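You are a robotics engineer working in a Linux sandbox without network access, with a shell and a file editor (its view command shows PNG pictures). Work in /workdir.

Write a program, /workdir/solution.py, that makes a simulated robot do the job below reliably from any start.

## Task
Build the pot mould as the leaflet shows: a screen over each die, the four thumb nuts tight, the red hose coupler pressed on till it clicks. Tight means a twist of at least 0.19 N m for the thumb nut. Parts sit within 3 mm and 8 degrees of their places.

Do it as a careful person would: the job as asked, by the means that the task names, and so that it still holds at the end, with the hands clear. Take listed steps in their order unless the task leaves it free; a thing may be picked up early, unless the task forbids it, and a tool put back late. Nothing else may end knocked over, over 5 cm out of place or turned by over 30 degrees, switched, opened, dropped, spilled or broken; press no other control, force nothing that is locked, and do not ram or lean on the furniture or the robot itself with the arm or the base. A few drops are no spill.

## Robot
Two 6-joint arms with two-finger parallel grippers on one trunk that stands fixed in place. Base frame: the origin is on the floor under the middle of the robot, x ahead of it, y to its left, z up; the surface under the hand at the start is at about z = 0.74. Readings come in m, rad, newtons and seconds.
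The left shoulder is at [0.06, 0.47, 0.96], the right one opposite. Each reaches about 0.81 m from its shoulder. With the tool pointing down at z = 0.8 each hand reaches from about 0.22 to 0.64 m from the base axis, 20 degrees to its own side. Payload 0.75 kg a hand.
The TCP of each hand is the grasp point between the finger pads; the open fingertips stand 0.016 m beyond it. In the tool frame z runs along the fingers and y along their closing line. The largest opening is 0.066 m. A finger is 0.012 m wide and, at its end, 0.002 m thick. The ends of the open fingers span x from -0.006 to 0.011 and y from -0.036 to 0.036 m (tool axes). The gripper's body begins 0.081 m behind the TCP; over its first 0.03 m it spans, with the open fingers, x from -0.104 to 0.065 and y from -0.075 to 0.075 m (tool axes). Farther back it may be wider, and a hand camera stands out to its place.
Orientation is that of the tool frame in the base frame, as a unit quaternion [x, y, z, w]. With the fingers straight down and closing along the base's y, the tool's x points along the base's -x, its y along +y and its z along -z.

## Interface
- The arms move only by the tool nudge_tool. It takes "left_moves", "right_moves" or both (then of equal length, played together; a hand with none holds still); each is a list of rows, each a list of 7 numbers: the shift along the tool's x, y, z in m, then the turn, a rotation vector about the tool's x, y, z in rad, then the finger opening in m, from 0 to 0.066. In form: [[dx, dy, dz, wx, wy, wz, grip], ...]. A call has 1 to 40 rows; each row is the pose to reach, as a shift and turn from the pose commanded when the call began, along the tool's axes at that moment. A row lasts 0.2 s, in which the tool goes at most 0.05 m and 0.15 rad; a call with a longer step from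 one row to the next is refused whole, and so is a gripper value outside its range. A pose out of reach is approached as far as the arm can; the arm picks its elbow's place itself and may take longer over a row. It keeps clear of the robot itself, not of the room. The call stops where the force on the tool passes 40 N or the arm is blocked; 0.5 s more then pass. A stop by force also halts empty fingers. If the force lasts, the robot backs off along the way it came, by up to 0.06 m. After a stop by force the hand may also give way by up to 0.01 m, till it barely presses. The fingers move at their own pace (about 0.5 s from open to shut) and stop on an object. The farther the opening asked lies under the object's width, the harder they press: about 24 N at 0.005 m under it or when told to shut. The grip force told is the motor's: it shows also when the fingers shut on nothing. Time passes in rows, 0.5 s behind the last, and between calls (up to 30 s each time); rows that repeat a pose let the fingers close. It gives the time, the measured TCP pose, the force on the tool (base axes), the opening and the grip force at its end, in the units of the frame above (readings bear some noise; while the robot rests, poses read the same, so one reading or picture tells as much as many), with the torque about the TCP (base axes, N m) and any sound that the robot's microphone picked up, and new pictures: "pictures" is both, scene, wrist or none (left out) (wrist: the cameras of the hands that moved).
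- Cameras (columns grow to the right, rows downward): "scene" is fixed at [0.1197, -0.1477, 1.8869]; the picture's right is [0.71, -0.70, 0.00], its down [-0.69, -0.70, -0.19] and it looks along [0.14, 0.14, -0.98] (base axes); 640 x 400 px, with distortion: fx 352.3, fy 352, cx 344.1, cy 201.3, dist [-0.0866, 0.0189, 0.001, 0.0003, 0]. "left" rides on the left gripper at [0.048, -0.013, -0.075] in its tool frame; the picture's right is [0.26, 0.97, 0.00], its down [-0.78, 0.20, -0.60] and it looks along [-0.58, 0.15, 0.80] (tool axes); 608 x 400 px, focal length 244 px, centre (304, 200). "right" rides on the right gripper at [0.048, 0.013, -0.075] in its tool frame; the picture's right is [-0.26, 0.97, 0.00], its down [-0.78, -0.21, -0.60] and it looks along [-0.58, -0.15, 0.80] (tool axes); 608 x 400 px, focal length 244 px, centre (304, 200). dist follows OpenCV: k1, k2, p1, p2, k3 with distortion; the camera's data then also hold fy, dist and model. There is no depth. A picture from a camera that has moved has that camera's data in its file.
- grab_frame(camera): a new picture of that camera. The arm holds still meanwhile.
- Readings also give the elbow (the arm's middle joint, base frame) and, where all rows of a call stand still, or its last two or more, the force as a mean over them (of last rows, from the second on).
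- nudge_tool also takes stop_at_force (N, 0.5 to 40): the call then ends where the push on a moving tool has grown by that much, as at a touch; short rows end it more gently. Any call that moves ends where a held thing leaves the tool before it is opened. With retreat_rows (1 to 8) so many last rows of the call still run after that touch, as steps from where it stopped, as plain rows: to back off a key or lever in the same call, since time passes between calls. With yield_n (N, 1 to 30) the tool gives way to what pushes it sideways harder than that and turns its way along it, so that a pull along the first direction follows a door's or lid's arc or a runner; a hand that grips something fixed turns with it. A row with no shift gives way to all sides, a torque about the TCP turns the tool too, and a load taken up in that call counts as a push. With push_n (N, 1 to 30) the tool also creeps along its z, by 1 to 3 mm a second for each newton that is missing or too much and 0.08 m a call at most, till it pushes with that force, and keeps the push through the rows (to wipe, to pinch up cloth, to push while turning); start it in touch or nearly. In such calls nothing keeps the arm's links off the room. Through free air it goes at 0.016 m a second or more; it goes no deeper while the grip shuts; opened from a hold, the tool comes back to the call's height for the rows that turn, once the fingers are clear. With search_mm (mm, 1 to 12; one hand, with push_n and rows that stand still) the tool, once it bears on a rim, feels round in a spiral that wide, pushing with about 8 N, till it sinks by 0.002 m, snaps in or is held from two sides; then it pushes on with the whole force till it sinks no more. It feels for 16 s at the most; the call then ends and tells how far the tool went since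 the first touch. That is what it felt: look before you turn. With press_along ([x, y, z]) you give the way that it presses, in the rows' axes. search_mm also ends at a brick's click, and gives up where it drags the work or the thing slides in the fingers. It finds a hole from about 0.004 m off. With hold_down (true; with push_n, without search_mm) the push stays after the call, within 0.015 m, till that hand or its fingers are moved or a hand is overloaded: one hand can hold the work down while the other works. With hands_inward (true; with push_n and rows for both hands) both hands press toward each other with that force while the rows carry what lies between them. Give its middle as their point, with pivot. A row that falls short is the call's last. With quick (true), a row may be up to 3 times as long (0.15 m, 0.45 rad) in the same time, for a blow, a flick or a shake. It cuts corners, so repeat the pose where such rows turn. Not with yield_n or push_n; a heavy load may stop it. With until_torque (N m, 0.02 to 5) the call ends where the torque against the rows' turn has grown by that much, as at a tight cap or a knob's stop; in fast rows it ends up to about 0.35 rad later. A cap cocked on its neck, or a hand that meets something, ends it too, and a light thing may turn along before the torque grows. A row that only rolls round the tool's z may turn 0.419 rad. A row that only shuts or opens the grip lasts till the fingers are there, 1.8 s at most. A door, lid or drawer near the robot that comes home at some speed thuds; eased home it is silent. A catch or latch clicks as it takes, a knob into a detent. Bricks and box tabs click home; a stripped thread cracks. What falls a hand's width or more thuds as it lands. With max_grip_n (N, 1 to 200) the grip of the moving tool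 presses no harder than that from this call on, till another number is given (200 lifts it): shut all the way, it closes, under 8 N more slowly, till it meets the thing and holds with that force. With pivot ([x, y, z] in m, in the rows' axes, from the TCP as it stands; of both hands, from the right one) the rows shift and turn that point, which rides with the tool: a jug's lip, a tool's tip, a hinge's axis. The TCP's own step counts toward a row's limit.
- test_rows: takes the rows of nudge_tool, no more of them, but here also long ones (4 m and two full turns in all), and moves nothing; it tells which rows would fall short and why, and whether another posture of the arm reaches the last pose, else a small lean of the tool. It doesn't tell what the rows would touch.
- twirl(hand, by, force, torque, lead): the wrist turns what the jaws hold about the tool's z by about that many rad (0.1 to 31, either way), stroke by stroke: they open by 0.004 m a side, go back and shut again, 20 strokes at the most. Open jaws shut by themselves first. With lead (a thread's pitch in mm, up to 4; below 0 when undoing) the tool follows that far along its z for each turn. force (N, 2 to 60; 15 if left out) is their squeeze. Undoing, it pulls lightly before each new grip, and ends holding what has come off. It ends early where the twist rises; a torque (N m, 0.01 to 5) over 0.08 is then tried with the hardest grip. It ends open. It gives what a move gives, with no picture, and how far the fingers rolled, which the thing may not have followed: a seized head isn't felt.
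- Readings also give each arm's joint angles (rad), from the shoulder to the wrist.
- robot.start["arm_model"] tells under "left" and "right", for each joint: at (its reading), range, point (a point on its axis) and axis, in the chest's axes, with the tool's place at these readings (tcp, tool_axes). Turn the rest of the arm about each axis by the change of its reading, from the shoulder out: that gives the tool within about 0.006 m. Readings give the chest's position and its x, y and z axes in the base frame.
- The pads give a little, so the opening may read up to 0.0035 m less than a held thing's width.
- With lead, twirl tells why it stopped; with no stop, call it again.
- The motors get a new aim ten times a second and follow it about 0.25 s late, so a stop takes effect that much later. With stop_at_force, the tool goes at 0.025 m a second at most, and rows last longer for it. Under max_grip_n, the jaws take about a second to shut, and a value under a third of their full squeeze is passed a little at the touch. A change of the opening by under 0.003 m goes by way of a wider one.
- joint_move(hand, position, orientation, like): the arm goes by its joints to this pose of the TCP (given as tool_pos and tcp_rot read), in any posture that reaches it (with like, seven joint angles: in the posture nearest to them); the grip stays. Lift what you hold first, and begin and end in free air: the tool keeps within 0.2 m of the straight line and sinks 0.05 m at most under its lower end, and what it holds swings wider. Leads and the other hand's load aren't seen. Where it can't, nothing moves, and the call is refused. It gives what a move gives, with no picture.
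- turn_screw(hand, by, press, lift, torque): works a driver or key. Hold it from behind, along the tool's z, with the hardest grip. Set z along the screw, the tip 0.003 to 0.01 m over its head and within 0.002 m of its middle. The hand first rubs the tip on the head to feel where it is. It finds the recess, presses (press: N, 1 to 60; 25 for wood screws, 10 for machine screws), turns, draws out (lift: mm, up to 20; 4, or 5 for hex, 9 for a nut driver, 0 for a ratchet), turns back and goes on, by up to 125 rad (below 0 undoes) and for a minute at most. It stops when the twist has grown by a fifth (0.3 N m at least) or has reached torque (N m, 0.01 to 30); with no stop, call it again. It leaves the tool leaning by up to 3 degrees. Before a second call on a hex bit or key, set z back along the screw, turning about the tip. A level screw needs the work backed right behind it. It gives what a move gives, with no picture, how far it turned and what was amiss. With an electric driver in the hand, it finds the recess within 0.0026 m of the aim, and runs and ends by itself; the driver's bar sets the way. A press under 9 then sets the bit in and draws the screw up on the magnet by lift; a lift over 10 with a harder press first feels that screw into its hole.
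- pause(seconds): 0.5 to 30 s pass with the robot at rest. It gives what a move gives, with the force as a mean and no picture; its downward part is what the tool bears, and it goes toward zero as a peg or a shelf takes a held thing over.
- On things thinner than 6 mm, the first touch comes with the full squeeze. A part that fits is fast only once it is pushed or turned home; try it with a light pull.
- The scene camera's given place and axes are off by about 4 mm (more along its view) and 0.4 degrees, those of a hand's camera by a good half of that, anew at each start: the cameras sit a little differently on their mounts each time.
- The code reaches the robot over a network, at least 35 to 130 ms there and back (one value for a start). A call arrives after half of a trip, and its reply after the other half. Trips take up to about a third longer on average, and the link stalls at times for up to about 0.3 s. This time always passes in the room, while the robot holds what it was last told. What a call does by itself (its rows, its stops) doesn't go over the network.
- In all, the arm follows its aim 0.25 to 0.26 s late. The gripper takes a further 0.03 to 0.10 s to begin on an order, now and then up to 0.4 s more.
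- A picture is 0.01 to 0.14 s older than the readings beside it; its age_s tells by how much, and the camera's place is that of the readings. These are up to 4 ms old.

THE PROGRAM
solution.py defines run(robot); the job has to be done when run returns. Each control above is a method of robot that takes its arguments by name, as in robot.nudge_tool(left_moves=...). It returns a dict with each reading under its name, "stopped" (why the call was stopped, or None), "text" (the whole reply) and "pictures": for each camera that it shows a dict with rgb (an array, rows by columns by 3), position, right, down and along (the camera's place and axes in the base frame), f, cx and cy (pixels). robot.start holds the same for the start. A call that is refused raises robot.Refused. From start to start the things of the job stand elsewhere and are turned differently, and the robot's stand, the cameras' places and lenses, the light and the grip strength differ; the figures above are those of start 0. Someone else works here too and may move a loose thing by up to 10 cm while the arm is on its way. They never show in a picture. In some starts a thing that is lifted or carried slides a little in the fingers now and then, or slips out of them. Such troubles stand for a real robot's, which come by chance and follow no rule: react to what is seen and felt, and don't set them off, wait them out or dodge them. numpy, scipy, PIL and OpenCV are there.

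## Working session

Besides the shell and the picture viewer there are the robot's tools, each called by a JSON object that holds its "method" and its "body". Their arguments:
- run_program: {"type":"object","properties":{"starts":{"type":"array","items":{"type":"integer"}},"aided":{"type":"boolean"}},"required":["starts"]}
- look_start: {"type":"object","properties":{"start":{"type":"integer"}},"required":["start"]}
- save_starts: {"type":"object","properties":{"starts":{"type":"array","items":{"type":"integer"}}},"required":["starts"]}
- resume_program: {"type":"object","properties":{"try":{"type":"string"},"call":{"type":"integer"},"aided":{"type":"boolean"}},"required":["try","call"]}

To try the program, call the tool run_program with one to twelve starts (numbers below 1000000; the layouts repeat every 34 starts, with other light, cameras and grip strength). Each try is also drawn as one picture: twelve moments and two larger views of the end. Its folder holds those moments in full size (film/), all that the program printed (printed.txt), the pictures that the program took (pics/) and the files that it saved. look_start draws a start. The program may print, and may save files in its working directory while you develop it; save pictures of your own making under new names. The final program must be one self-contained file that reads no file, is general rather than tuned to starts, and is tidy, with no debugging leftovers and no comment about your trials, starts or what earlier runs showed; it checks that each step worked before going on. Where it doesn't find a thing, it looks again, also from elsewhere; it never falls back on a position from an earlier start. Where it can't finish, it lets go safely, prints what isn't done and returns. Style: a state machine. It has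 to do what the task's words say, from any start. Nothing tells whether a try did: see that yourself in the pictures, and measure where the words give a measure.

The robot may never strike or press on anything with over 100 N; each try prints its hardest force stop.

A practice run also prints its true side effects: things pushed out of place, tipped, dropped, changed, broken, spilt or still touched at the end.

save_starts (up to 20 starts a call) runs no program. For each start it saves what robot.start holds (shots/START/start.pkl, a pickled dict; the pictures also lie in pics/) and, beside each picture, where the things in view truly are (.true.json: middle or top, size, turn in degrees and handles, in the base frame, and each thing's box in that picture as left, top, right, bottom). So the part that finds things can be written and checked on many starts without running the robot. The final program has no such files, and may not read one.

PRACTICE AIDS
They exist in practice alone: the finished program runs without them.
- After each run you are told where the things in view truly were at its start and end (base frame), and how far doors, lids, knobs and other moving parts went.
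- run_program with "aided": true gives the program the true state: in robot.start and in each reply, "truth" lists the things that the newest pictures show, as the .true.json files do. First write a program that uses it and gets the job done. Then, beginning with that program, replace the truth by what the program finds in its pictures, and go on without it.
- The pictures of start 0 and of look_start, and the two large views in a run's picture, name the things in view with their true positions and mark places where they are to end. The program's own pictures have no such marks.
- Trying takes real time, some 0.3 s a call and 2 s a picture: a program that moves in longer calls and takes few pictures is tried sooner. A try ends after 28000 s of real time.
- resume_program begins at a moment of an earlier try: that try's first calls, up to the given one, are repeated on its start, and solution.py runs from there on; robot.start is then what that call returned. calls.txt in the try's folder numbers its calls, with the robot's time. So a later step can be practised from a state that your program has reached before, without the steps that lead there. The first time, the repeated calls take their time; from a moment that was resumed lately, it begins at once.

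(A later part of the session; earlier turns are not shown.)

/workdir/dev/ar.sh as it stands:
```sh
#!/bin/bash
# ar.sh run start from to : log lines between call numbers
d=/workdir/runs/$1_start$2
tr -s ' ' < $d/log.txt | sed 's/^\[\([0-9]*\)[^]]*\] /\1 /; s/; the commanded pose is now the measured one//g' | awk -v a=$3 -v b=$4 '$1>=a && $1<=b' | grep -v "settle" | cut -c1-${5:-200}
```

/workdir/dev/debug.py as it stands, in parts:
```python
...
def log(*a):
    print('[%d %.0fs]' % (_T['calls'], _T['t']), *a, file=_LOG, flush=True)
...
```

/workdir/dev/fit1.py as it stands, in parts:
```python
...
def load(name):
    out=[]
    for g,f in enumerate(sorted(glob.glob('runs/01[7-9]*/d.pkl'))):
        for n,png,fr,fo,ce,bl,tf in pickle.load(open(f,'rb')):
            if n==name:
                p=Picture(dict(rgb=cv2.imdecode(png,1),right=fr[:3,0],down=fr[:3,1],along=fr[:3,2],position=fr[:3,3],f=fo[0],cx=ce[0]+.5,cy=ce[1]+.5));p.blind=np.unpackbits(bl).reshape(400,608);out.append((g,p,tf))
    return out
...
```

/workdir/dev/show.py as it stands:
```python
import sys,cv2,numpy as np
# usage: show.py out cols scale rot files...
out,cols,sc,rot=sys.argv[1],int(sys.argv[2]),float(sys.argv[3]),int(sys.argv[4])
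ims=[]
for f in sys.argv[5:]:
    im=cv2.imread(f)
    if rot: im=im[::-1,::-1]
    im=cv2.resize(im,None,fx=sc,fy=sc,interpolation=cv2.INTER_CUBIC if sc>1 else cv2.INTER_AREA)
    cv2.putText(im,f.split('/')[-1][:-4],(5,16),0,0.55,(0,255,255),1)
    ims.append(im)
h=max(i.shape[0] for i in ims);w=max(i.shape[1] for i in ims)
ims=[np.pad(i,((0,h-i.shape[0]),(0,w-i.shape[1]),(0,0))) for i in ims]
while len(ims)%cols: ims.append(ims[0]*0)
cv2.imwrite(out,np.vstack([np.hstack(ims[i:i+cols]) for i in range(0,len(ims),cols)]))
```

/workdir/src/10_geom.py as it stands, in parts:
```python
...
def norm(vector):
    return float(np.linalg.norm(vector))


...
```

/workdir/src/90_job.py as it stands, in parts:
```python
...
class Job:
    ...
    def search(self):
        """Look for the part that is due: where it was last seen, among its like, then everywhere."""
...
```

```bash
cd /workdir && grep -n "TROUBLE\|FORGET" runs/019_start16/log.txt runs/019_start20/log.txt runs/019_start10/log.txt runs/019_start2/log.txt runs/019_start13/log.txt runs/019_start5/log.txt | grep -v "jammed\|get tight" | cut -c1-150 | sed 's/log.txt:[0-9]*://' | head -50
```

```text
runs/019_start16/[53 113s] TROUBLE it is not in the hand as it was
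runs/019_start16/[53 113s] FORGET round die [0.59 0.26 0.86]
runs/019_start20/[98 158s] TROUBLE it is not in the hand as it was
runs/019_start20/[98 158s] FORGET round die [0.39 0.31 0.86]
runs/019_start20/[175 257s] TROUBLE it is not to be seen
runs/019_start20/[191 286s] FORGET square die [0.43 0.44 0.74]
runs/019_start20/[245 364s] TROUBLE it is not to be seen
runs/019_start10/[440 545s] TROUBLE it does not go down to its seat
runs/019_start10/[460 574s] TROUBLE it does not go down to its seat
runs/019_start10/[481 603s] TROUBLE it does not go down to its seat
runs/019_start10/[556 688s] TROUBLE the right arm fell short: stopped in row 7 (right hand): the held thing left the tool; the commanded p
runs/019_start10/[556 688s] FORGET square screen [ 0.39 -0.15  0.86]
runs/019_start2/[300 399s] TROUBLE the fingers do not get round it
runs/019_start13/[403 559s] TROUBLE it is not to be seen
runs/019_start13/[544 752s] TROUBLE the right arm fell short: stopped in row 14 (right hand): the held thing left the tool; the commanded 
runs/019_start13/[544 752s] FORGET square screen [ 0.51 -0.15  0.85]
runs/019_start13/[549 761s] FORGET hose coupler [ 0.41 -0.14  0.74]
runs/019_start13/[595 829s] FORGET square screen [ 0.39 -0.19  0.74]
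runs/019_start13/[595 829s] TROUBLE it is not where it was
runs/019_start13/[609 858s] FORGET square screen [ 0.39 -0.19  0.74]
runs/019_start13/[609 858s] TROUBLE it is not where it was
runs/019_start13/[623 887s] FORGET square screen [ 0.39 -0.19  0.74]
runs/019_start13/[623 887s] TROUBLE it is not where it was
runs/019_start13/[637 916s] FORGET square screen [ 0.39 -0.19  0.74]
runs/019_start13/[637 916s] TROUBLE it is not where it was
runs/019_start13/[651 946s] FORGET square screen [ 0.39 -0.19  0.74]
runs/019_start13/[651 946s] TROUBLE it is not where it was
runs/019_start13/[665 975s] FORGET square screen [ 0.39 -0.19  0.74]
runs/019_start13/[665 975s] TROUBLE it is not where it was
runs/019_start13/[679 1004s] FORGET square screen [ 0.39 -0.19  0.74]
runs/019_start13/[679 1004s] TROUBLE it is not where it was
runs/019_start13/[693 1033s] FORGET square screen [ 0.39 -0.19  0.74]
runs/019_start13/[693 1033s] TROUBLE it is not where it was
runs/019_start13/[707 1062s] FORGET square screen [ 0.39 -0.19  0.74]
runs/019_start13/[707 1062s] TROUBLE it is not where it was
runs/019_start5/[49 102s] FORGET round die [0.61 0.23 0.74]
runs/019_start5/[49 102s] TROUBLE it is not as it seemed from above
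runs/019_start5/[233 319s] TROUBLE the left arm fell short: stopped in row 7 (left hand): the held thing left the tool; the commanded pose
runs/019_start5/[233 319s] FORGET square die [0.39 0.24 0.85]
runs/019_start5/[542 685s] TROUBLE the right arm fell short: stopped in row 7 (right hand): the held thing left the tool; the commanded po
runs/019_start5/[542 685s] FORGET square screen [ 0.35 -0.49  0.85]
runs/019_start5/[1749 3838s] TROUBLE the left arm fell short: stopped in row 14 (left hand): the held thing left the tool; the commanded 
runs/019_start5/[2456 5978s] TROUBLE the left arm fell short: stopped in row 16 (left hand): the held thing left the tool; the commanded 
```

```bash
cd /workdir && dev/ar.sh 019 20 92 100 220; dev/ar.sh 019 16 48 60 200; python3 - <<'EOF'
import pickle,glob
for s,n in ((20,'round die'),(13,'square screen')):
    f=sorted(glob.glob(f'/workdir/runs/019_start{s}/v*.pkl'))
    for g in f[::-1]:
        T=pickle.load(open(g,'rb'))[4]
        t=[x for x in T if x['name']==n and x['tilt']>5]
        if t: print(g,t);break
EOF
ls runs/019_start20/v01[89]*.jpg runs/019_start13/v059*.jpg; ls runs/019_start20/pics | head -3
```

```text
95 shut [0.79 0.53 0.21] F [-0. 0. -1.] M [0.01 0. 0.04] open 30.5 sq 33 [('round die', [0.383, 0.305, 0.757], -19.0, 1, [0.74, 0.775])]
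96 CARRY
98 held round die 0.05 ['0.11', '0.12', '0.07'] [ 0.84 -0.22 -0.52 3.54 1.32 -0. ]
98 look v0098_l merit 0.59 shake 0.3mm 0.05deg die7:0.02/0.61
98 TROUBLE it is not in the hand as it was
98 RECOVER
98 FORGET round die [0.39 0.31 0.86]
99 CHOOSE
99 LOCATE
49 seek round die ['r 0.93', 's 0.42', 's 0.41'] [-0.16 0.22 0.27 -0.28 -0.22 -0. ]
49 look v0049_l merit 0.74 shake 0.1mm 0.07deg
52 shut [ 0.01 -0.27 -0.76] F [-2. -0. 1.] M [-0.02 -0.03 0. ] open 31.2 sq 33 [('round die', [0.587, 0.262, 0.757], -51.0, 0, [0.74, 0.774])]
53 CARRY
53 TROUBLE it is not in the hand as it was
53 RECOVER
53 FORGET round die [0.59 0.26 0.86]
54 CHOOSE
54 LOCATE
57 seek round die ['r 0.71', 's 0.54', 's 0.50'] [-0.24 -0.13 -0.06 0.18 -0.25 0. ]
57 found round die (564.6 279.8 740.0 y0.0 l0.0) 0.76
57 look v0057_l merit 0.58 shake 0.3mm 0.06deg
57 GRASP
57 plan round die (456.8 76.7 740.0 y-0.0 l0.0) left cost 0.4 tilt 33 [ 0. 0. 22.] to (32.0 0.0 32.0 y0.0 l0.0) [-0.95 0.76 1.51 0.8 0.68 -1.57]
/workdir/runs/019_start20/v0245_r.pkl [{'name': 'round die', 'centre': [0.428, 0.442, 0.756], 'size': [0.037, 0.037, 0.034], 'yaw': -1.0, 'tilt': 98, 'foot_top_z': [0.731, 0.782]}]
/workdir/runs/019_start13/v0707_r.pkl [{'name': 'square screen', 'centre': [0.381, -0.185, 0.758], 'size': [0.049, 0.049, 0.037], 'yaw': 172.0, 'tilt': 180, 'foot_top_z': [0.74, 0.777]}]
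runs/019_start13/v0590_r.jpg
runs/019_start13/v0592_s.jpg
runs/019_start13/v0595_r.jpg
runs/019_start13/v0598_r.jpg
runs/019_start20/v0182_l.jpg
runs/019_start20/v0185_l.jpg
runs/019_start20/v0188_l.jpg
runs/019_start20/v0191_l.jpg
runs/019_start20/v0194_l.jpg
runs/019_start20/v0197_l.jpg
000_left.json
000_left.png
000_right.json
```

```bash
cd /workdir && python3 dev/show.py tmp/a.png 2 0.66 0 runs/019_start20/v0191_l.jpg runs/019_start13/v0595_r.jpg runs/019_start13/v0592_s.jpg runs/019_start13/v0549_r.jpg
```

```text
(no output)
```

View /workdir/tmp/a.png

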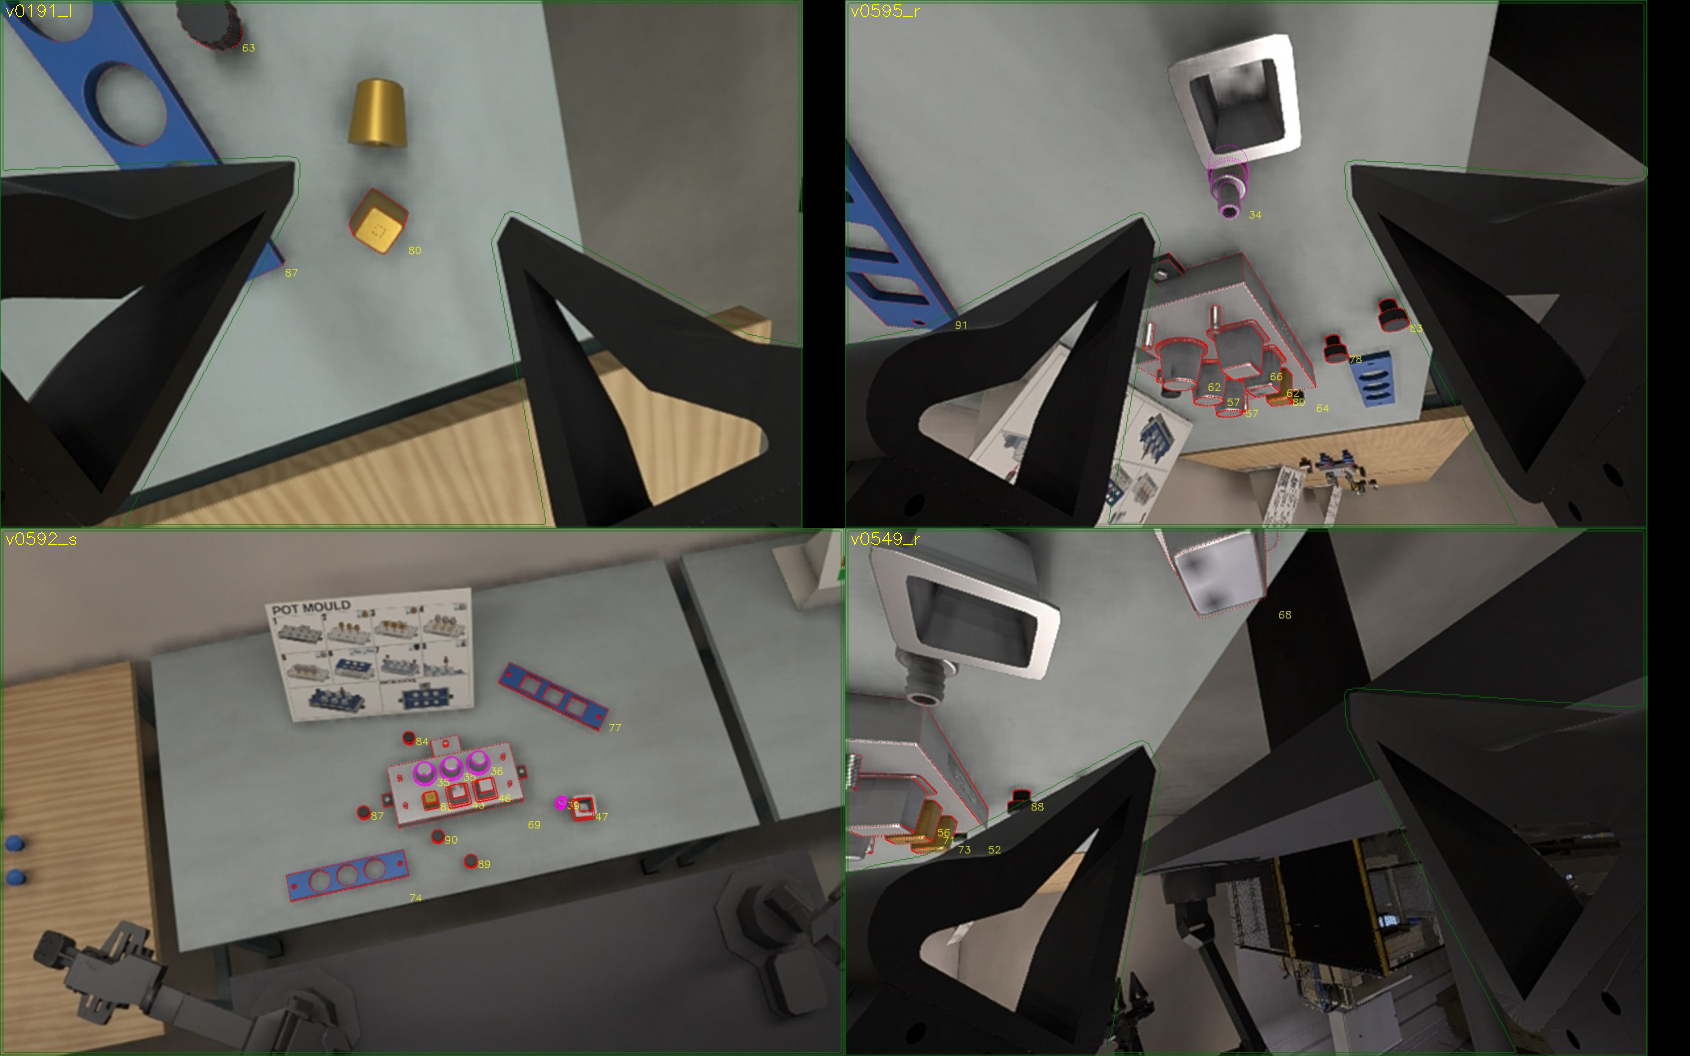

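```bash
cd /workdir && dev/ar.sh 019 10 415 510 170 | grep -v "look\|seek" | head -64; dev/ar.sh 019 2 290 301 200
```

```text
419 shut [2.3 0.8 0.77] F [ 2. 3. -0.] M [-0.04 0. -0.02] open 33.0 sq 23 [('square screen', [0.426, -0.057, 0.76], -2.0, 1, [0.742, 0.779])]
420 CARRY
422 held square screen 0.19 ['0.45', '0.51', '0.42'] [ -1.3 -3.6 9.99 -18.82 17.84 6.53]
422 carry cost 1.2 yaw 89 tilt 27 [ 0.7 0.99 0.91 0.35 0.92 -1.05] F [-1. 0. -1.] M [ 0.05 -0.05 0.05] open 33.0 sq 22
423 ALIGN
425 held square screen 0.54 ['0.62', '0.59', '0.59'] [ 0.42 0.72 -1.28 1.47 2.29 6.04]
431 held square screen 0.50 ['0.45', '0.49', '0.47'] [ -0.33 -0.63 0.76 1.75 -10.57 -5.04]
436 over [ 0.91 -1.39 33.86] F [ 4. 2. -1.] M [-0.06 0.08 0.04] open 32.8 sq 24 [('square screen', [0.517, -0.027, 0.818], -1.0, 2, [0.798, 0.837]), ('square die', [0.513
436 INSERT
437 wiggle 0.0 [-2.92 -4.41 22.53] F [ 1. 2. -0.] M [-0.02 0.03 0.04] open 32.8 sq 23
438 wiggle 0.0 [-1.86 -2.8 5.9 ] F [-15. -16. 16.] M [-0.24 0.21 0.01] open 32.8 sq 23
439 wiggle 0.0015 [-1.78 -0.65 5.1 ] F [-11. -11. 15.] M [-0.13 0.15 -0.07] open 33.3 sq 23
440 wiggle 0.0025 [-1.91 1.23 4.5 ] F [-8. -7. 12.] M [-0.11 0.07 -0.1 ] open 33.4 sq 22
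440 TROUBLE it does not go down to its seat
440 RECOVER
441 CARRY
443 held square screen 0.31 ['0.49', '0.45', '0.46'] [ -0.3 -5.41 2.32 -25.02 13. -0.85]
443 carry cost 1.2 yaw -1 tilt 33 [ 0.94 0.99 0.95 -0.66 0.92 1.25] F [-0. -1. -1.] M [-0.05 -0.05 0.03] open 33.4 sq 23
444 ALIGN
446 held square screen 0.51 ['0.53', '0.49', '0.45'] [-0.38 -0.55 0.66 -7.43 5. 4.68]
451 held square screen 0.50 ['0.50', '0.50', '0.43'] [-0.27 -0.61 0.7 -1.52 -3.09 -0.01]
456 over [-0.42 0.44 35.65] F [1. 3. 0.] M [-0.01 0.11 0.01] open 33.4 sq 23 [('square screen', [0.518, -0.033, 0.818], -91.0, 2, [0.799, 0.838]), ('square die', [0.513, 
456 INSERT
457 wiggle 0.0 [-1.02 0.57 30.76] F [-2. -1. 1.] M [-0.02 0.04 -0.01] open 33.4 sq 22
458 wiggle 0.0 [-3.37 4.39 7.85] F [-8. -4. 12.] M [-0.04 0.25 0. ] open 33.4 sq 23
459 wiggle 0.0015 [-3.09 4.8 6.8 ] F [-0. 2. 5.] M [-0.19 0.07 -0.14] open 33.3 sq 23
460 wiggle 0.0025 [-2.65 4.78 6.91] F [1. 3. 5.] M [-0.19 0.1 -0.14] open 33.3 sq 23
460 TROUBLE it does not go down to its seat
460 RECOVER
461 CARRY
463 held square screen 0.52 ['0.49', '0.55', '0.39'] [-0.5 -1.38 1.19 7.17 27.81 11.66]
463 carry cost 1.6 yaw 88 tilt 32 [ 0.69 0.94 1.05 0.47 0.76 -1.18] F [-1. 0. -1.] M [ 0.02 -0.03 -0.01] open 33.3 sq 22
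464 ALIGN
466 held square screen 0.57 ['0.59', '0.56', '0.57'] [ 0.38 -0.12 -0.74 -6.83 2.36 -2. ]
473 held square screen 0.47 ['0.44', '0.47', '0.47'] [ 0.04 -0.34 -0.92 -39.99 10.73 8.47]
477 over [ 0.44 -0.45 37.19] F [-3. -3. 1.] M [-0.04 -0.03 0.01] open 33.3 sq 23 [('square screen', [0.517, -0.025, 0.82], -1.0, 5, [0.799, 0.841]), ('square die', [0.513
477 INSERT
478 wiggle 0.0 [-0.31 -1.21 28.26] F [ 0. -0. 1.] M [-0.05 0.05 -0.04] open 33.3 sq 23
479 wiggle 0.0 [-2.33 -3.31 6.51] F [-11. -11. 15.] M [-0.29 0.54 0.18] open 33.4 sq 23
480 wiggle 0.0015 [-2.6 -1.28 5.74] F [-10. -8. 12.] M [-0.13 0.06 -0.04] open 34.1 sq 23
481 wiggle 0.0025 [-2.77 0.77 4.88] F [-10. -8. 12.] M [-0.11 0.02 -0.1 ] open 34.1 sq 23
481 TROUBLE it does not go down to its seat
481 RECOVER
482 CARRY
484 held square screen 0.33 ['0.48', '0.44', '0.38'] [ 1.41 2.68 -5.72 153.57 -21.95 -22.12]
484 carry cost 0.1 yaw 0 tilt 23 [ 1.06 0.68 1.62 -0.63 0.72 1.45] F [ 0. 1. -2.] M [ 0.01 -0.03 0.02] open 34.5 sq 23
486 ALIGN
488 held square screen 0.36 ['0.46', '0.43', '0.42'] [ 1.08 8.23 -13.69 426.79 -9.28 -3.06]
493 held square screen 0.47 ['0.49', '0.60', '0.46'] [ 0.22 1.94 2.64 136.29 -10.5 0.56]
497 over [-0.16 -0.27 3.08] F [ 2. 1. -1.] M [ 0.01 -0.04 0.01] open 34.2 sq 23 
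497 INSERT
498 wiggle 0.0 [0.68 0.71 1.32] F [-0. -2. 5.] M [-0.16 0.04 0.03] open 34.2 sq 23
498 RELEASE
503 CHOOSE
503 LOCATE
507 GRASP
507 plan square screen (571.0 -255.1 740.0 y38.5 l0.0) right cost 0.5 tilt 25 [ 0. 0. 25.] to (-32.0 -60.0 32.0 y0.0 l0.0) [ 0.59 0.88 1.2 -0.57 1.03 1.74]
292 seek round screen ['r 0.55', 's 0.24', 's 0.34'] [-2.83 0.18 -0.02 -0.57 0.16 0. ]
292 look v0292_l merit 0.51 shake 0.0mm 0.01deg
292 GRASP
292 plan round screen (663.1 75.5 740.0 y0.0 l0.0) left cost 2.6 tilt 40 [ 0. 0. 25.] to (32.0 0.0 32.0 y0.0 l0.0) [-0.6 1.16 0.73 0.07 0.53 -0.14]
298 seek round screen ['r 0.58', 's 0.31', 's 0.26'] [ 1.14 -0.12 0.28 0.05 1.54 0. ]
298 look v0298_l merit 0.56 shake 0.1mm 0.01deg
300 TROUBLE the fingers do not get round it
300 RECOVER
301 CHOOSE
301 LOCATE
```

```bash
cd /workdir && dev/ar.sh 019 13 0 425 150 | grep -E "screen|SEARCH|TROUBLE" | grep -v "held\|sits\|wiggle\|shut\|over" | sed 's/shake.*deg//' | head -50
```

```text
7 found square screen (308.5 -238.4 740.0 y41.5 l0.0) 0.70
7 found square screen (366.8 14.4 740.0 y15.8 l0.0) 0.69
7 found square screen (398.6 -331.8 740.0 y37.9 l0.0) 0.54
7 found round screen (625.8 -7.6 740.0 y0.0 l0.0) 0.45
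7 found round screen (473.1 -171.8 740.0 y-0.0 l0.0) 0.41
7 look v0007_s merit 0.69  coupler13:0.37/1.00 screen18:0.38/1.00
14 seek square screen ['r 0.36', 's 0.80', 's 0.52'] [ 0.01 -0.14 -0.46 4.67 0.97 5.1 ]
32 look v0032_l merit 0.71  screen17:0.32/0.60
48 seek round screen ['r 0.68', 's 0.41', 's 0.45'] [-2.69 0.43 0.19 0.13 -0.62 -0. ]
300 seek round screen ['r 0.71', 's 0.47', 's 0.44'] [-0.34 -1.38 -0.07 1.14 -0.63 -0. ]
300 plan round screen (467.3 -176.0 740.0 y-0.0 l0.0) right cost 0.6 tilt 33 [ 0. 0. 25.] to (32.0 -60.0 32.0 y0.0 l0.0) [ 0.42 0.66 1.69 0.85 0.73 -1
304 seek round screen ['r 0.70', 's 0.44', 's 0.37'] [ 0.52 1.09 -0.19 -2.2 -1.78 0. ]
335 seek round screen ['r 0.60', 's 0.28', 's 0.43'] [ 0.32 -0.13 -0.2 0.44 2.61 -0. ]
335 plan round screen (620.4 -9.5 740.0 y-0.0 l0.0) right cost 3.5 tilt 43 [ 0. 0. 30.] to (32.0 0.0 32.0 y0.0 l0.0) [ 0.66 1.15 0.75 0.17 0.51 -0.21]
340 seek round screen ['r 0.68', 's 0.40', 's 0.38'] [-0.01 0.5 -0.11 0.31 0.27 0. ]
370 SEARCH
372 found square screen (415.2 -447.3 740.0 y41.1 l0.0) 0.37
372 look v0372_s merit 0.67  coupler13:0.33/1.00 screen17:0.36/1.00 screen18:0.36/1.00 screen19:0.37/1.00
391 look v0391_r merit 0.36  screen19:0.26/0.66
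400 seek square screen ['r 0.42', 's 0.72', 's 0.48'] [ 0.41 -0.24 -0.17 -0.88 0.76 3.17]
400 look v0400_r merit 0.69  screen19:0.30/1.00
403 TROUBLE it is not to be seen
403 SEARCH
406 seek square screen ['r 0.44', 's 0.77', 's 0.38'] [ 0.36 -0.2 -0.06 1.03 0.46 -11.53]
406 look v0406_r merit 0.67  screen19:0.31/1.00
424 look v0424_r merit 0.69  screen19:0.29/0.69
```

```bash
cd /workdir && ls runs/019_start10/v04[0-3]*.jpg runs/019_start2/v029*.jpg runs/019_start2/v030*.jpg runs/019_start13/v03[789]*.jpg | tr '\n' ' '; python3 dev/show.py tmp/a.png 2 0.66 0 $(ls runs/019_start10/v041*.jpg | tail -1) runs/019_start10/v0422_r.jpg runs/019_start10/v0431_r.jpg runs/019_start2/v0298_l.jpg; python3 - <<'EOF'
import pickle
for g in ['runs/019_start2/v0298_l.pkl']:
    d=pickle.load(open('/workdir/'+g,'rb'))
    print([(n,(f[:3,3]*1e3).round(1)) for n,f,h in d[3] if n in('round screen','base plate')])
    print([x for x in d[4] if x['name'] in ('round screen',)])
EOF
```

```text
runs/019_start10/v0405_l.jpg runs/019_start10/v0410_r.jpg runs/019_start10/v0414_r.jpg runs/019_start10/v0422_r.jpg runs/019_start10/v0425_r.jpg runs/019_start10/v0431_r.jpg runs/019_start13/v0370_r.jpg runs/019_start13/v0372_s.jpg runs/019_start13/v0375_l.jpg runs/019_start13/v0378_l.jpg runs/019_start13/v0381_l.jpg runs/019_start13/v0384_l.jpg runs/019_start13/v0387_l.jpg runs/019_start13/v0391_r.jpg runs/019_start13/v0394_r.jpg runs/019_start13/v0397_r.jpg runs/019_start2/v0292_l.jpg runs/019_start2/v0298_l.jpg runs/019_start2/v0304_l.jpg runs/019_start2/v0309_l.jpg [('base plate', array([494.3,  83.5, 740. ])), ('round screen', array([526. ,  23.3, 772. ])), ('round screen', array([664.3,  75.4, 740. ]))]
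[{'name': 'round screen', 'centre': [0.663, 0.072, 0.758], 'size': [0.05, 0.05, 0.037], 'yaw': 78.0, 'tilt': 0, 'foot_top_z': [0.74, 0.777]}, {'name': 'round screen', 'centre': [0.527, 0.02, 0.79], 'size': [0.05, 0.05, 0.037], 'yaw': 99.0, 'tilt': 0, 'foot_top_z': [0.772, 0.809]}, {'name': 'round screen', 'centre': [0.45, -0.312, 0.758], 'size': [0.05, 0.05, 0.037], 'yaw': 126.0, 'tilt': 0, 'foot_top_z': [0.74, 0.777]}]
```

View /workdir/tmp/a.png

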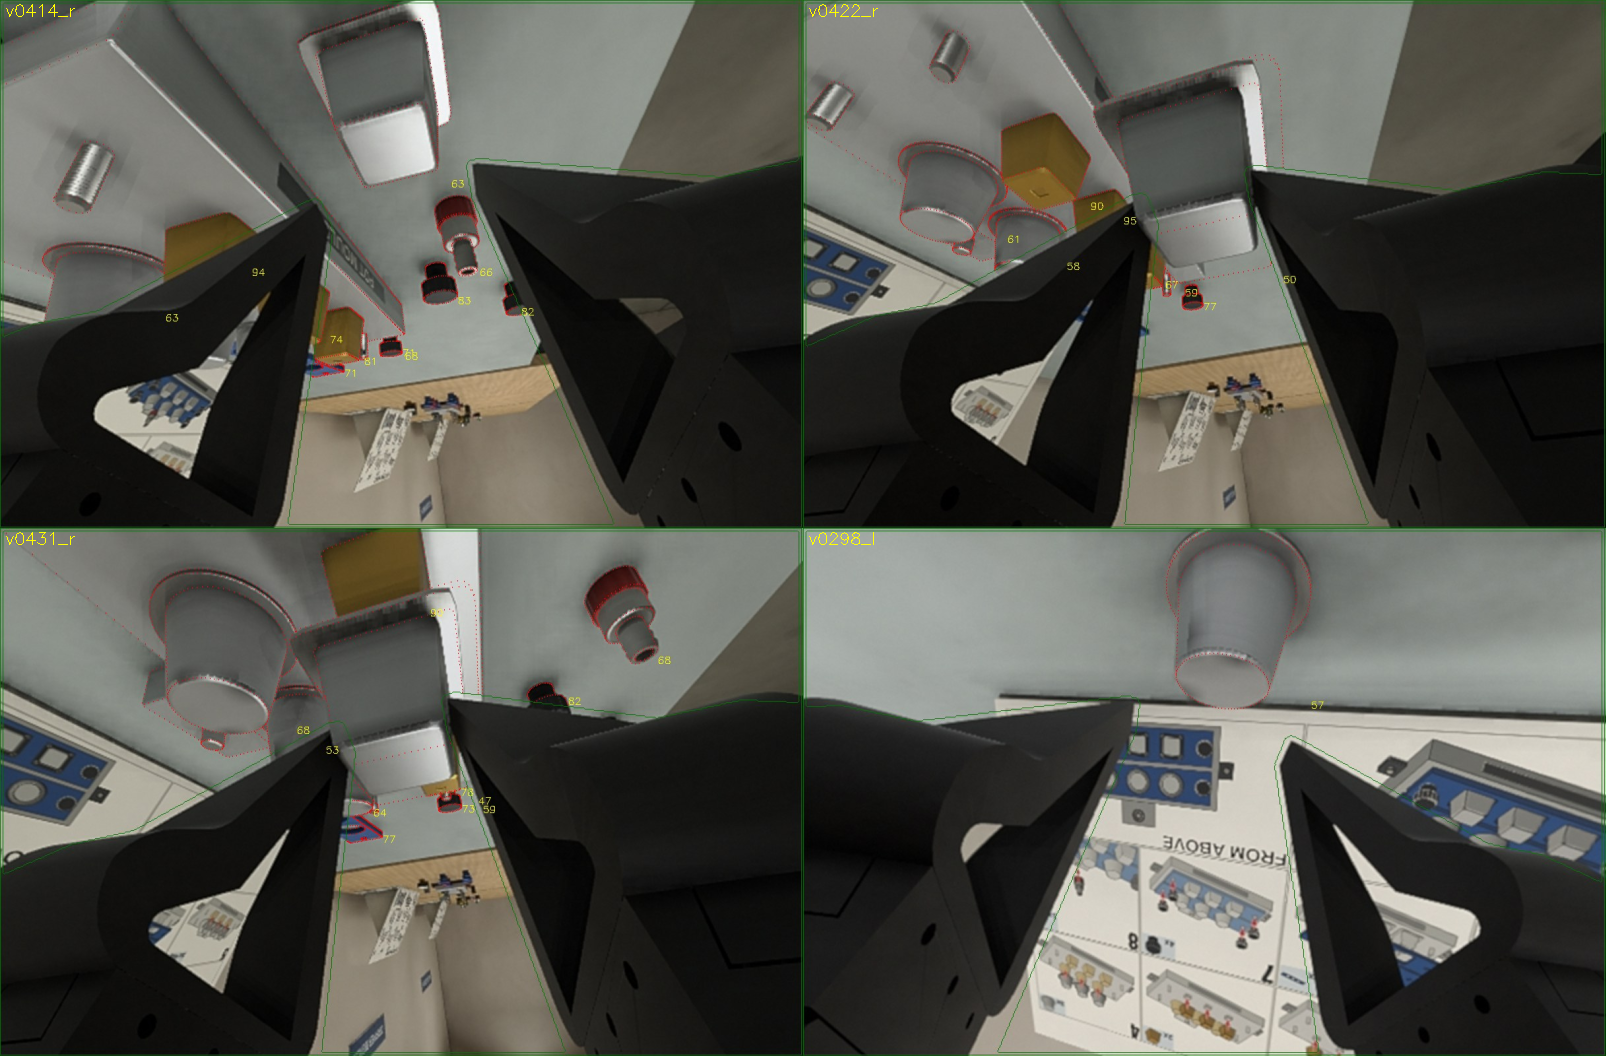

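```bash
cd /workdir && grep -E "^\[(29[3-9]|30[0-9]|31[0-5]) " runs/019_start2/log.txt | tr -s ' ' | cut -c1-170 | head -24; grep -E "^R .* (29[5-9]|30[01])$" runs/019_start2/trace.txt; python3 dev/show.py tmp/a.png 2 0.66 0 runs/019_start13/v0372_s.jpg runs/019_start13/v0400_r.jpg runs/019_start13/v0406_r.jpg runs/019_start13/v0424_r.jpg; dev/ar.sh 019 13 424 440 150 | head
```

```text
[294 394s] settle [-3.29 1.63 -6.89]
[295 395s] settle [-1.88 -0.13 -4.42]
[296 396s] settle [-0.41 0.18 -1.16]
[298 397s] seek round screen ['r 0.58', 's 0.31', 's 0.26'] [ 1.14 -0.12 0.28 0.05 1.54 0. ]
[298 397s] look v0298_l merit 0.56 shake 0.1mm 0.01deg
[299 398s] settle [ 0.35 -0.16 1.23]
[300 399s] TROUBLE the fingers do not get round it
[300 399s] RECOVER
[301 401s] CHOOSE
[301 401s] LOCATE
[304 404s] seek round screen ['r 0.51', 's 0.29', 's 0.26'] [ 0.16 -0.02 -0.1 -1.92 2.41 0. ]
[304 404s] look v0304_l merit 0.51 shake 0.1mm 0.01deg
[304 404s] GRASP
[304 404s] plan round screen (662.9 75.8 740.0 y0.0 l0.0) left cost 3.6 tilt 40 [ 0. 0. 25.] to (32.0 0.0 32.0 y0.0 l0.0) [-0.6 1.16 0.73 0.07 0.53 -0.14]
[306 407s] settle [-1.48 2.44 -3.53]
[307 408s] settle [-0.26 0.32 -2.07]
[309 409s] seek round screen ['r 0.62', 's 0.33', 's 0.28'] [-0.6 0.17 0.4 0.48 -1.31 -0. ]
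[309 409s] look v0309_l merit 0.58 shake 0.1mm 0.02deg
[310 410s] settle [ 1.05 0.05 -1.29]
[311 411s] settle [0.8 0.24 0.26]
[313 413s] settle [-1.76 0.34 -4.02]
[314 414s] settle [-0.71 -0.29 3.85]
[315 415s] shut [-1.03 0.09 4.15] F [-0. -0. 0.] M [-0.01 -0.03 0. ] open 34.8 sq 30 [('round screen', [0.662, 0.072, 0.759], 78.0, 0, [0.74, 0.777])]
R left -0.59904 1.10468 0.74386 0.068 0.57598 -0.133 0.9 -0.5 -1.3 0.05 0.03 0.02 0.0516 0.1 295
R left -0.59708 1.1031 0.73718 0.06499 0.58113 -0.131 0.4 -1.2 -1.2 0.01 -0.05 0.02 0.0516 0.0 296
R left -0.5973 1.12756 0.71894 0.07295 0.57177 -0.143 -3.8 3.1 0.9 0.0 0.05 -0.01 0.0516 0.1 299
R left -0.59711 1.16585 0.69495 0.06599 0.543 -0.133 -0.3 0.0 0.6 -0.01 0.02 0.0 0.0516 0.1 300
R left -0.59643 1.06513 0.67202 0.0521 0.66797 -0.11 0.6 -0.5 -1.0 0.01 -0.03 0.0 0.0516 0.1 301
424 look v0424_r merit 0.69 shake 0.4mm 0.08deg screen19:0.29/0.69
427 look v0427_r merit 0.60 shake 0.3mm 0.07deg screen19:0.26/1.00
430 look v0430_r merit 0.61 shake 0.2mm 0.07deg screen19:0.36/1.00
433 seek square screen ['r 0.72', 's 0.39', 's 0.40'] [ 1.17 -0.66 0.02 0.02 1.04 -0. ]
433 look v0433_r merit 0.69 shake 0.2mm 0.06deg
433 CHOOSE
433 LOCATE
436 seek round screen ['r 0.69', 's 0.33', 's 0.35'] [-0.11 0.63 0.02 3.81 2.66 0. ]
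436 look v0436_r merit 0.73 shake 0.2mm 0.11deg
436 GRASP
```

View /workdir/tmp/a.png

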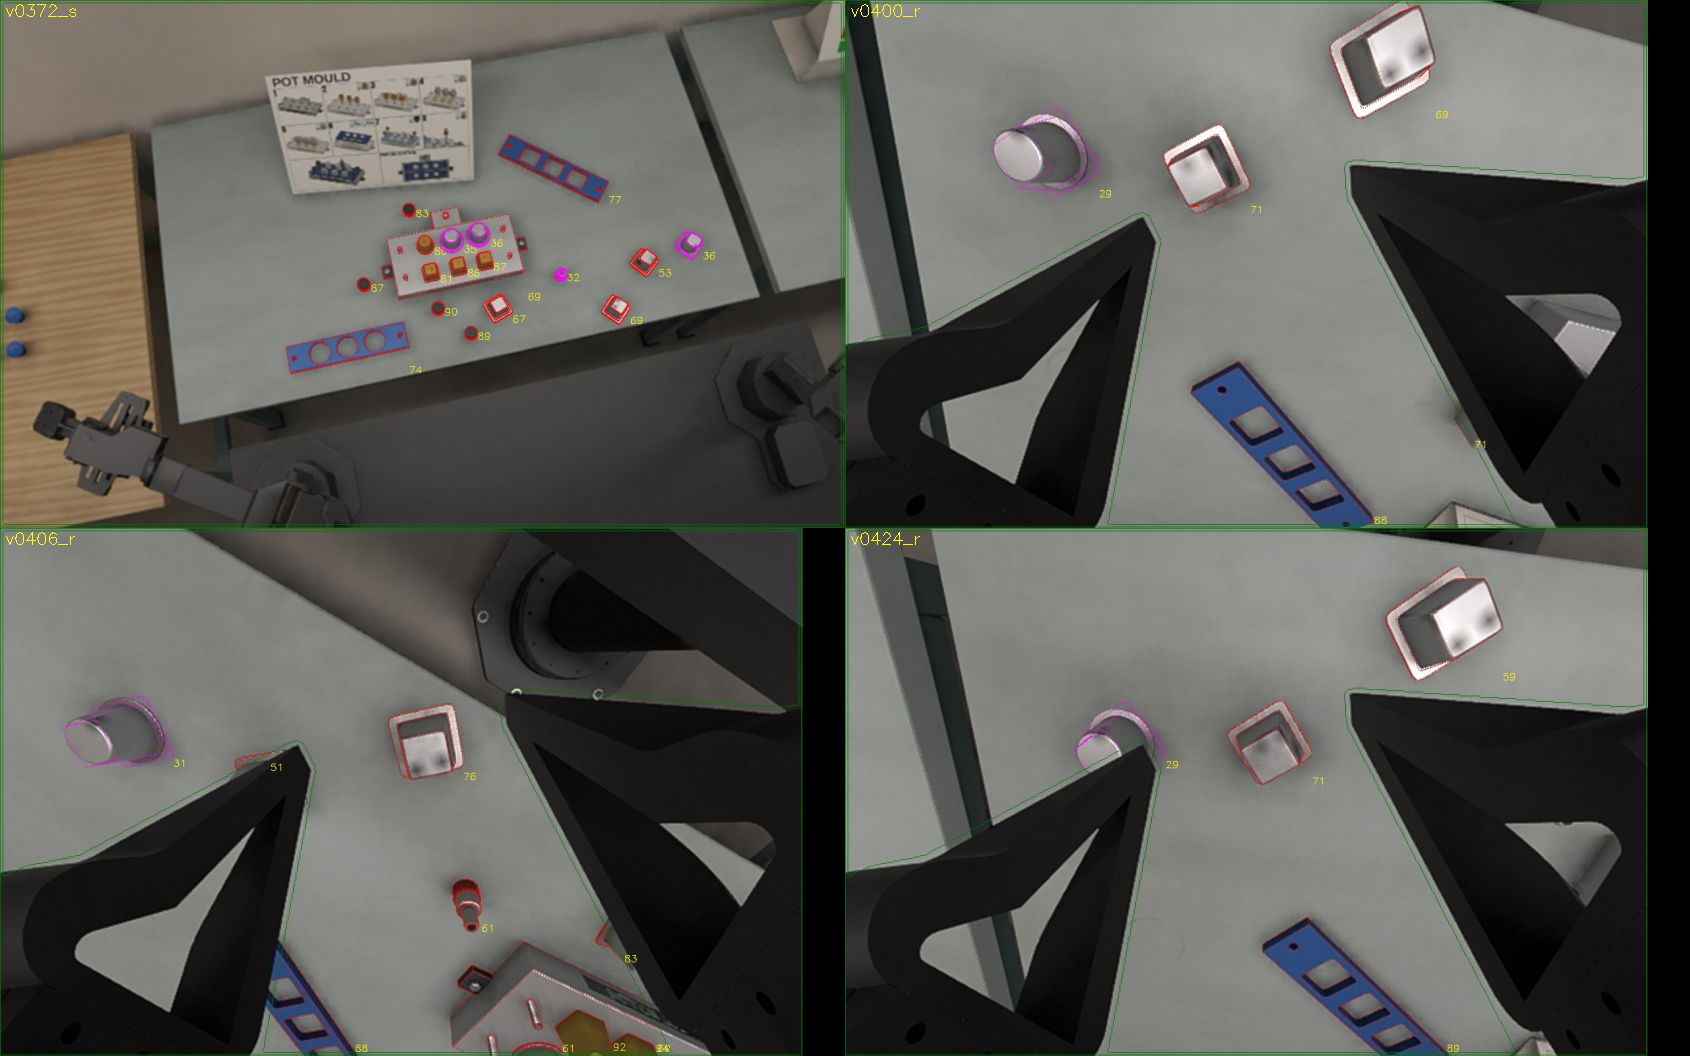

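```bash
cd /workdir && cat > dev/nuts.py <<'EOF'
import re,sys,glob,numpy as np,pickle
run=sys.argv[1]
for d in sorted(glob.glob(f'/workdir/runs/{run}_start*'),key=lambda s:int(s.split('start')[1])):
    nuts=[];h=None
    for l in open(d+'/log.txt'):
        if 'THREAD' in l: nuts.append([])
        m=re.search(r'  nut \[([^\]]*)\]',l)
        if m: h=float(m.group(1).split()[2])
        m=re.search(r'stroke (\d+) ([\d.]+) \[([^\]]*)\].*M \[([^\]]*)\].*sq (\d+)',l)
        if m: nuts[-1].append((h,float(m.group(4).split()[2]),int(m.group(1)),float(m.group(2)),int(m.group(5))))
    for k,n in enumerate(nuts):
        if not n: continue
        a=np.array(n)
        print(d.split('start')[1],k,'n',len(a),'len %d tilt %d sq %d'%tuple(a[0,2:]),'run %.2f'%np.median(a[:8,1]),' '.join('%.1f:%.2f'%(x[0],x[1]) for x in (a[-5:] if k!=1 else a[[0,1,2,4,8,-2,-1]])))
T=pickle.load(open(sorted(glob.glob('/workdir/runs/019_start0/v05*.pkl'))[-1],'rb'))[4]
print([(t['name'],t['size'],t['foot_top_z']) for t in T if 'bar' in t['name'] or 'nut' in t['name']])
EOF
python3 dev/nuts.py 019
```

```text
0 0 n 13 len 27 tilt 18 sq 24 run 0.07 2.4:0.08 1.7:0.08 1.0:0.08 0.3:0.35 -0.2:0.34
0 1 n 155 len 29 tilt 18 sq 25 run 0.30 7.7:0.23 7.2:0.34 6.7:0.31 6.0:0.22 5.6:0.35 2.2:0.26 2.2:0.26
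1 0 n 16 len 21 tilt 18 sq 33 run 0.06 2.2:0.07 1.7:0.07 1.2:0.10 0.7:0.42 0.1:0.37
1 1 n 217 len 27 tilt 18 sq 33 run 0.28 7.5:0.28 7.0:0.28 6.6:0.32 5.1:0.36 4.6:0.27 2.3:0.21 2.4:0.20
2 0 n 25 len 15 tilt 26 sq 29 run 0.05 -0.3:0.07 -0.7:0.24 -1.0:0.37 -1.2:0.37 -1.0:0.42
2 1 n 15 len 23 tilt 18 sq 28 run 0.07 6.9:0.06 6.5:0.05 5.9:0.10 4.6:0.07 2.2:0.07 -0.8:0.46 -1.1:0.30
2 2 n 52 len 29 tilt 18 sq 29 run 0.35 3.1:0.22 3.0:0.42 3.0:0.37 3.0:0.26 2.9:0.34
5 0 n 18 len 19 tilt 18 sq 33 run 0.08 1.1:0.07 0.7:0.07 0.1:0.07 -0.5:0.33 -0.7:0.37
5 1 n 161 len 27 tilt 18 sq 33 run 0.39 7.5:0.25 6.9:0.37 6.2:0.44 5.3:0.24 5.0:0.40 1.2:0.28 1.3:0.26
6 0 n 20 len 17 tilt 34 sq 33 run 0.05 1.1:0.06 0.6:0.05 0.1:0.05 -0.3:0.46 -0.7:0.47
6 1 n 15 len 23 tilt 18 sq 33 run 0.06 7.2:0.06 6.9:0.02 6.4:0.04 5.0:0.05 2.4:0.08 -0.5:0.46 -1.1:0.32
6 2 n 50 len 29 tilt 18 sq 33 run 0.42 3.5:0.28 3.5:0.39 3.5:0.53 3.7:0.41 3.5:0.33
7 0 n 27 len 29 tilt 18 sq 21 run 0.07 -0.7:0.23 -0.7:0.32 -0.8:0.18 -0.7:0.32 -0.9:0.39
7 1 n 237 len 29 tilt 18 sq 21 run 0.28 7.7:0.25 7.2:0.29 6.8:0.38 6.6:0.33 6.2:0.35 2.1:0.38 2.1:0.37
10 0 n 24 len 15 tilt 26 sq 23 run 0.04 0.5:0.08 0.1:0.15 -0.3:0.21 -0.6:0.27 -0.7:0.31
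10 1 n 363 len 19 tilt 34 sq 23 run 0.21 7.6:0.09 7.4:0.14 7.2:0.20 6.3:0.28 5.3:0.33 2.0:0.28 1.9:0.23
16 0 n 23 len 15 tilt 34 sq 33 run 0.06 0.9:0.11 0.5:0.09 0.1:0.08 -0.3:0.43 -0.5:0.36
16 1 n 263 len 19 tilt 26 sq 33 run 0.40 7.4:0.21 7.3:0.24 7.0:0.28 6.0:0.42 4.4:0.49 1.7:0.21 1.7:0.23
18 0 n 27 len 15 tilt 34 sq 29 run 0.05 -0.6:0.18 -0.7:0.26 -0.6:0.25 -0.7:0.31 -0.7:0.34
18 1 n 313 len 19 tilt 18 sq 29 run 0.29 7.6:0.19 7.5:0.23 7.0:0.28 6.1:0.35 5.4:0.38 1.5:0.25 1.5:0.28
25 0 n 13 len 29 tilt 18 sq 28 run 0.05 1.2:0.08 0.4:0.08 -0.1:0.20 -0.7:0.31 -0.7:0.39
25 1 n 149 len 29 tilt 18 sq 29 run 0.33 7.2:0.30 6.9:0.36 6.1:0.32 5.3:0.32 5.1:0.32 3.2:0.29 3.2:0.28
[('round-hole clamp bar', [0.258, 0.057, 0.01], [0.774, 0.784]), ('square-hole clamp bar', [0.258, 0.057, 0.01], [0.774, 0.784]), ('thumb nut', [0.027, 0.027, 0.028], [0.74, 0.768]), ('thumb nut', [0.027, 0.027, 0.028], [0.799, 0.827])]
```

```bash
cd /workdir && cat > dev/stats.py <<'EOF'
import re,sys,glob,numpy as np,collections
run=sys.argv[1]
Q=collections.defaultdict(list);S=collections.defaultdict(list);W=collections.Counter();SH=collections.defaultdict(list)
for d in sorted(glob.glob(f'/workdir/runs/{run}_start*'),key=lambda s:int(s.split('start')[1])):
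    s=d.split('start')[1];kind=None
    for l in open(d+'/log.txt'):
        m=re.search(r'plan (.*?) \(',l)
        if m: kind=m.group(1)
        m=re.search(r'\[(\d+) .*held (.*?) ([\d.]+) \[(.*?)\] \[(.*?)\]',l)
        if m:
            v=np.array(m.group(5).split(),float);q=max([float(m.group(3))]+[float(x) for x in re.findall(r'[\d.]+',m.group(4))]);Q[m.group(2)].append(q)
            if np.linalg.norm(v[:3])>2.8 or np.linalg.norm(v[3:])>90: print(s,m.group(1),m.group(2),m.group(3),q,v.round(0))
        m=re.search(r'sits (.*?) \((.*?) y(.*?) l(.*?)\) ([\d.]+)',l)
        if m: S[m.group(1)].append([*map(float,m.group(2).split()),float(m.group(3)),float(m.group(4)),float(m.group(5))])
        m=re.search(r'wiggle ([\d.]+)',l)
        if m and float(m.group(1)): W[kind,float(m.group(1))]+=1
        m=re.search(r'shut \[(.*?)\]',l)
        if m: SH[kind].append(np.array(m.group(1).split(),float))
np.set_printoptions(precision=2,suppress=True,linewidth=200)
for k in Q: print('%-16s held q'%k,np.percentile(Q[k],[0,5,50]),'shut max',abs(np.array(SH[k])).max(0), 'sits',*( (abs(np.array(S[k]))[:,:5].max(0),'q',np.min(S[k],0)[5],'z',np.mean(S[k],0)[2].round(2)) if S[k] else ()))
print(dict(W))
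EOF
python3 dev/stats.py 019
```

```text
0 369 round screen 0.41 0.73 [  0.  -1.  -5.  46. -18.  -0.]
1 299 round screen 0.28 0.53 [   2.   -6.   -2. -150.  -39.   -1.]
7 267 round screen 0.54 0.78 [-1. -0. -3. 10. 17. -0.]
10 422 square screen 0.19 0.51 [ -1.  -4.  10. -19.  18.   7.]
10 443 square screen 0.31 0.49 [ -0.  -5.   2. -25.  13.  -1.]
10 484 square screen 0.33 0.48 [  1.   3.  -6. 154. -22. -22.]
10 488 square screen 0.36 0.46 [  1.   8. -14. 427.  -9.  -3.]
10 493 square screen 0.47 0.6 [  0.   2.   3. 136. -10.   1.]
10 520 square screen 0.33 0.53 [  1.  -2. -10.  25.  -9.   2.]
10 662 round-hole bar 0.26 0.66 [  1.  -1.  -7.  11.  14. -13.]
13 170 round die 0.87 0.89 [ 0. -0. -3. 13. 16. -0.]
16 315 round screen 0.30 0.42 [-0. -4. -4.  5. -2. -0.]
16 420 round screen 0.51 0.64 [  2.  -3.  -4. -27.  18.   0.]
18 409 round screen 0.36 0.85 [ 1. -2.  1. -5.  4.  0.]
round die        held q [0.12 0.86 0.93] shut max [2.1  1.53 2.83] sits [0.6 0.6 0.4 0.  0.5] q 0.9 z 0.05
square die       held q [0.7  0.78 0.93] shut max [1.59 1.48 1.42] sits [0.5 0.8 0.8 1.1 0.8] q 0.75 z -0.12
round screen     held q [0.42 0.64 0.75] shut max [2.32 1.88 4.15] sits [1.1 1.1 0.6 0.  1. ] q 0.6 z 0.02
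square screen    held q [0.46 0.51 0.73] shut max [2.3  1.83 2.13] sits [1.3 0.9 1.  1.2 2.3] q 0.63 z -0.38
round-hole bar   held q [0.66 0.79 0.92] shut max [1.14 0.84 2.17] sits [1.  1.1 0.6 0.3 0.5] q 0.86 z 0.17
square-hole bar  held q [0.68 0.74 0.91] shut max [2.35 0.96 2.68] sits [0.8 0.5 0.5 0.3 0.9] q 0.87 z 0.25
thumb nut        held q [0.68 0.71 0.78] shut max [1.58 1.72 2.17] sits [1.  1.8 6.6 0.4 0.6] q 0.6 z 3.05
{('square-hole bar', 0.0015): 2, ('thumb nut', 0.0015): 22, ('round screen', 0.0015): 4, ('square die', 0.0015): 8, ('round die', 0.0015): 3, ('square screen', 0.0015): 4, ('square screen', 0.0025): 3}
```

```bash
cd /workdir && cat > tmp/h.py <<'EOF'
import pickle,glob,numpy as np,collections
np.set_printoptions(precision=2,suppress=True,linewidth=200)
P=np.array([3.7,0,14.5])*1e-3
D=collections.defaultdict(list);A=collections.defaultdict(list)
for g in sorted(glob.glob('/workdir/runs/019_start*/v0[0-7]*.pkl')):
    d=pickle.load(open(g,'rb'))
    for n,f,h in d[3]:
        if h:
            a=f[:3,2];p=f[:3,3]+a*((P-f[:3,3])@a)
            c=f[1,:2];yaw=np.degrees((np.arctan2(c[1],c[0])+np.pi/4)%(np.pi/2)-np.pi/4)
            D[n].append([p[1]*1e3,np.degrees(a[1]),yaw if 'round ' not in n else 0,(P-f[:3,3])@a*1e3,d[2]*1e3])
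            if 'die' in n or 'nut' in n or 'screen' in n: A[g.split('/')[3][9:]+g[-5]].append([p[1]*1e3,np.degrees(a[1])])
for n in D:
    a=np.array(D[n]);print('%-16s'%n,len(a),'5%',np.percentile(a,5,0),'med',np.median(a,0),'95%',np.percentile(a,95,0))
print({k:np.median(v,0).round(1).tolist() for k,v in A.items()})
EOF
python3 tmp/h.py
```

```text
round die        109 5% [-0.17 -0.46  0.   20.71 30.  ] med [-0.02 -0.04  0.   21.68 30.5 ] 95% [ 0.13  0.77  0.   24.53 31.  ]
square die       105 5% [-0.34 -0.9  -0.95 21.06 27.22] med [-0.07  0.   -0.01 21.98 27.7 ] 95% [ 0.21  0.8   0.7  23.41 28.2 ]
round screen     117 5% [-0.71 -1.17  0.   23.85 34.58] med [-0.04 -0.27  0.   25.31 35.4 ] 95% [ 0.29  0.64  0.   28.74 35.82]
square screen    121 5% [-0.49 -2.06 -1.28 16.56 32.  ] med [-0.04 -0.32 -0.09 25.16 32.6 ] 95% [ 3.26  1.02  0.84 27.18 33.4 ]
round-hole bar   49 5% [-18.    -0.24  -0.32   4.47  13.94] med [ 0.05  0.1  -0.11  5.   56.8 ] 95% [18.14  0.48  0.21  7.29 57.  ]
square-hole bar  49 5% [-30.05  -0.42  -0.15   2.67  18.34] med [-0.02 -0.1  -0.03  5.08 56.7 ] 95% [17.98  0.25  0.14  7.23 57.1 ]
thumb nut        39 5% [ -0.28  -0.51 -30.21  17.1   26.3 ] med [ -0.06  -0.05 -14.82  19.17  26.5 ] 95% [ 0.34  0.79 44.78 20.42 26.8 ]
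{'0l': [0.0, 0.2], '0r': [-0.0, -0.3], '1l': [-0.1, 0.2], '1r': [-0.0, -0.1], '10l': [-0.1, -0.4], '10r': [1.0, -1.1], '13l': [-0.1, 0.1], '13r': [0.2, 0.5], '16l': [0.0, 0.3], '16r': [-0.1, -0.1], '18l': [-0.0, 0.1], '18r': [-0.1, -0.1], '2l': [0.1, -0.1], '2r': [-0.0, 0.5], '20l': [-0.1, -0.4], '25l': [-0.0, -0.0], '25r': [-0.4, -0.4], '5l': [0.0, -0.0], '5r': [-0.4, -0.3], '6l': [0.0, -0.2], '6r': [0.0, -0.2], '7l': [-0.1, 0.0], '7r': [-0.4, -0.6]}
```

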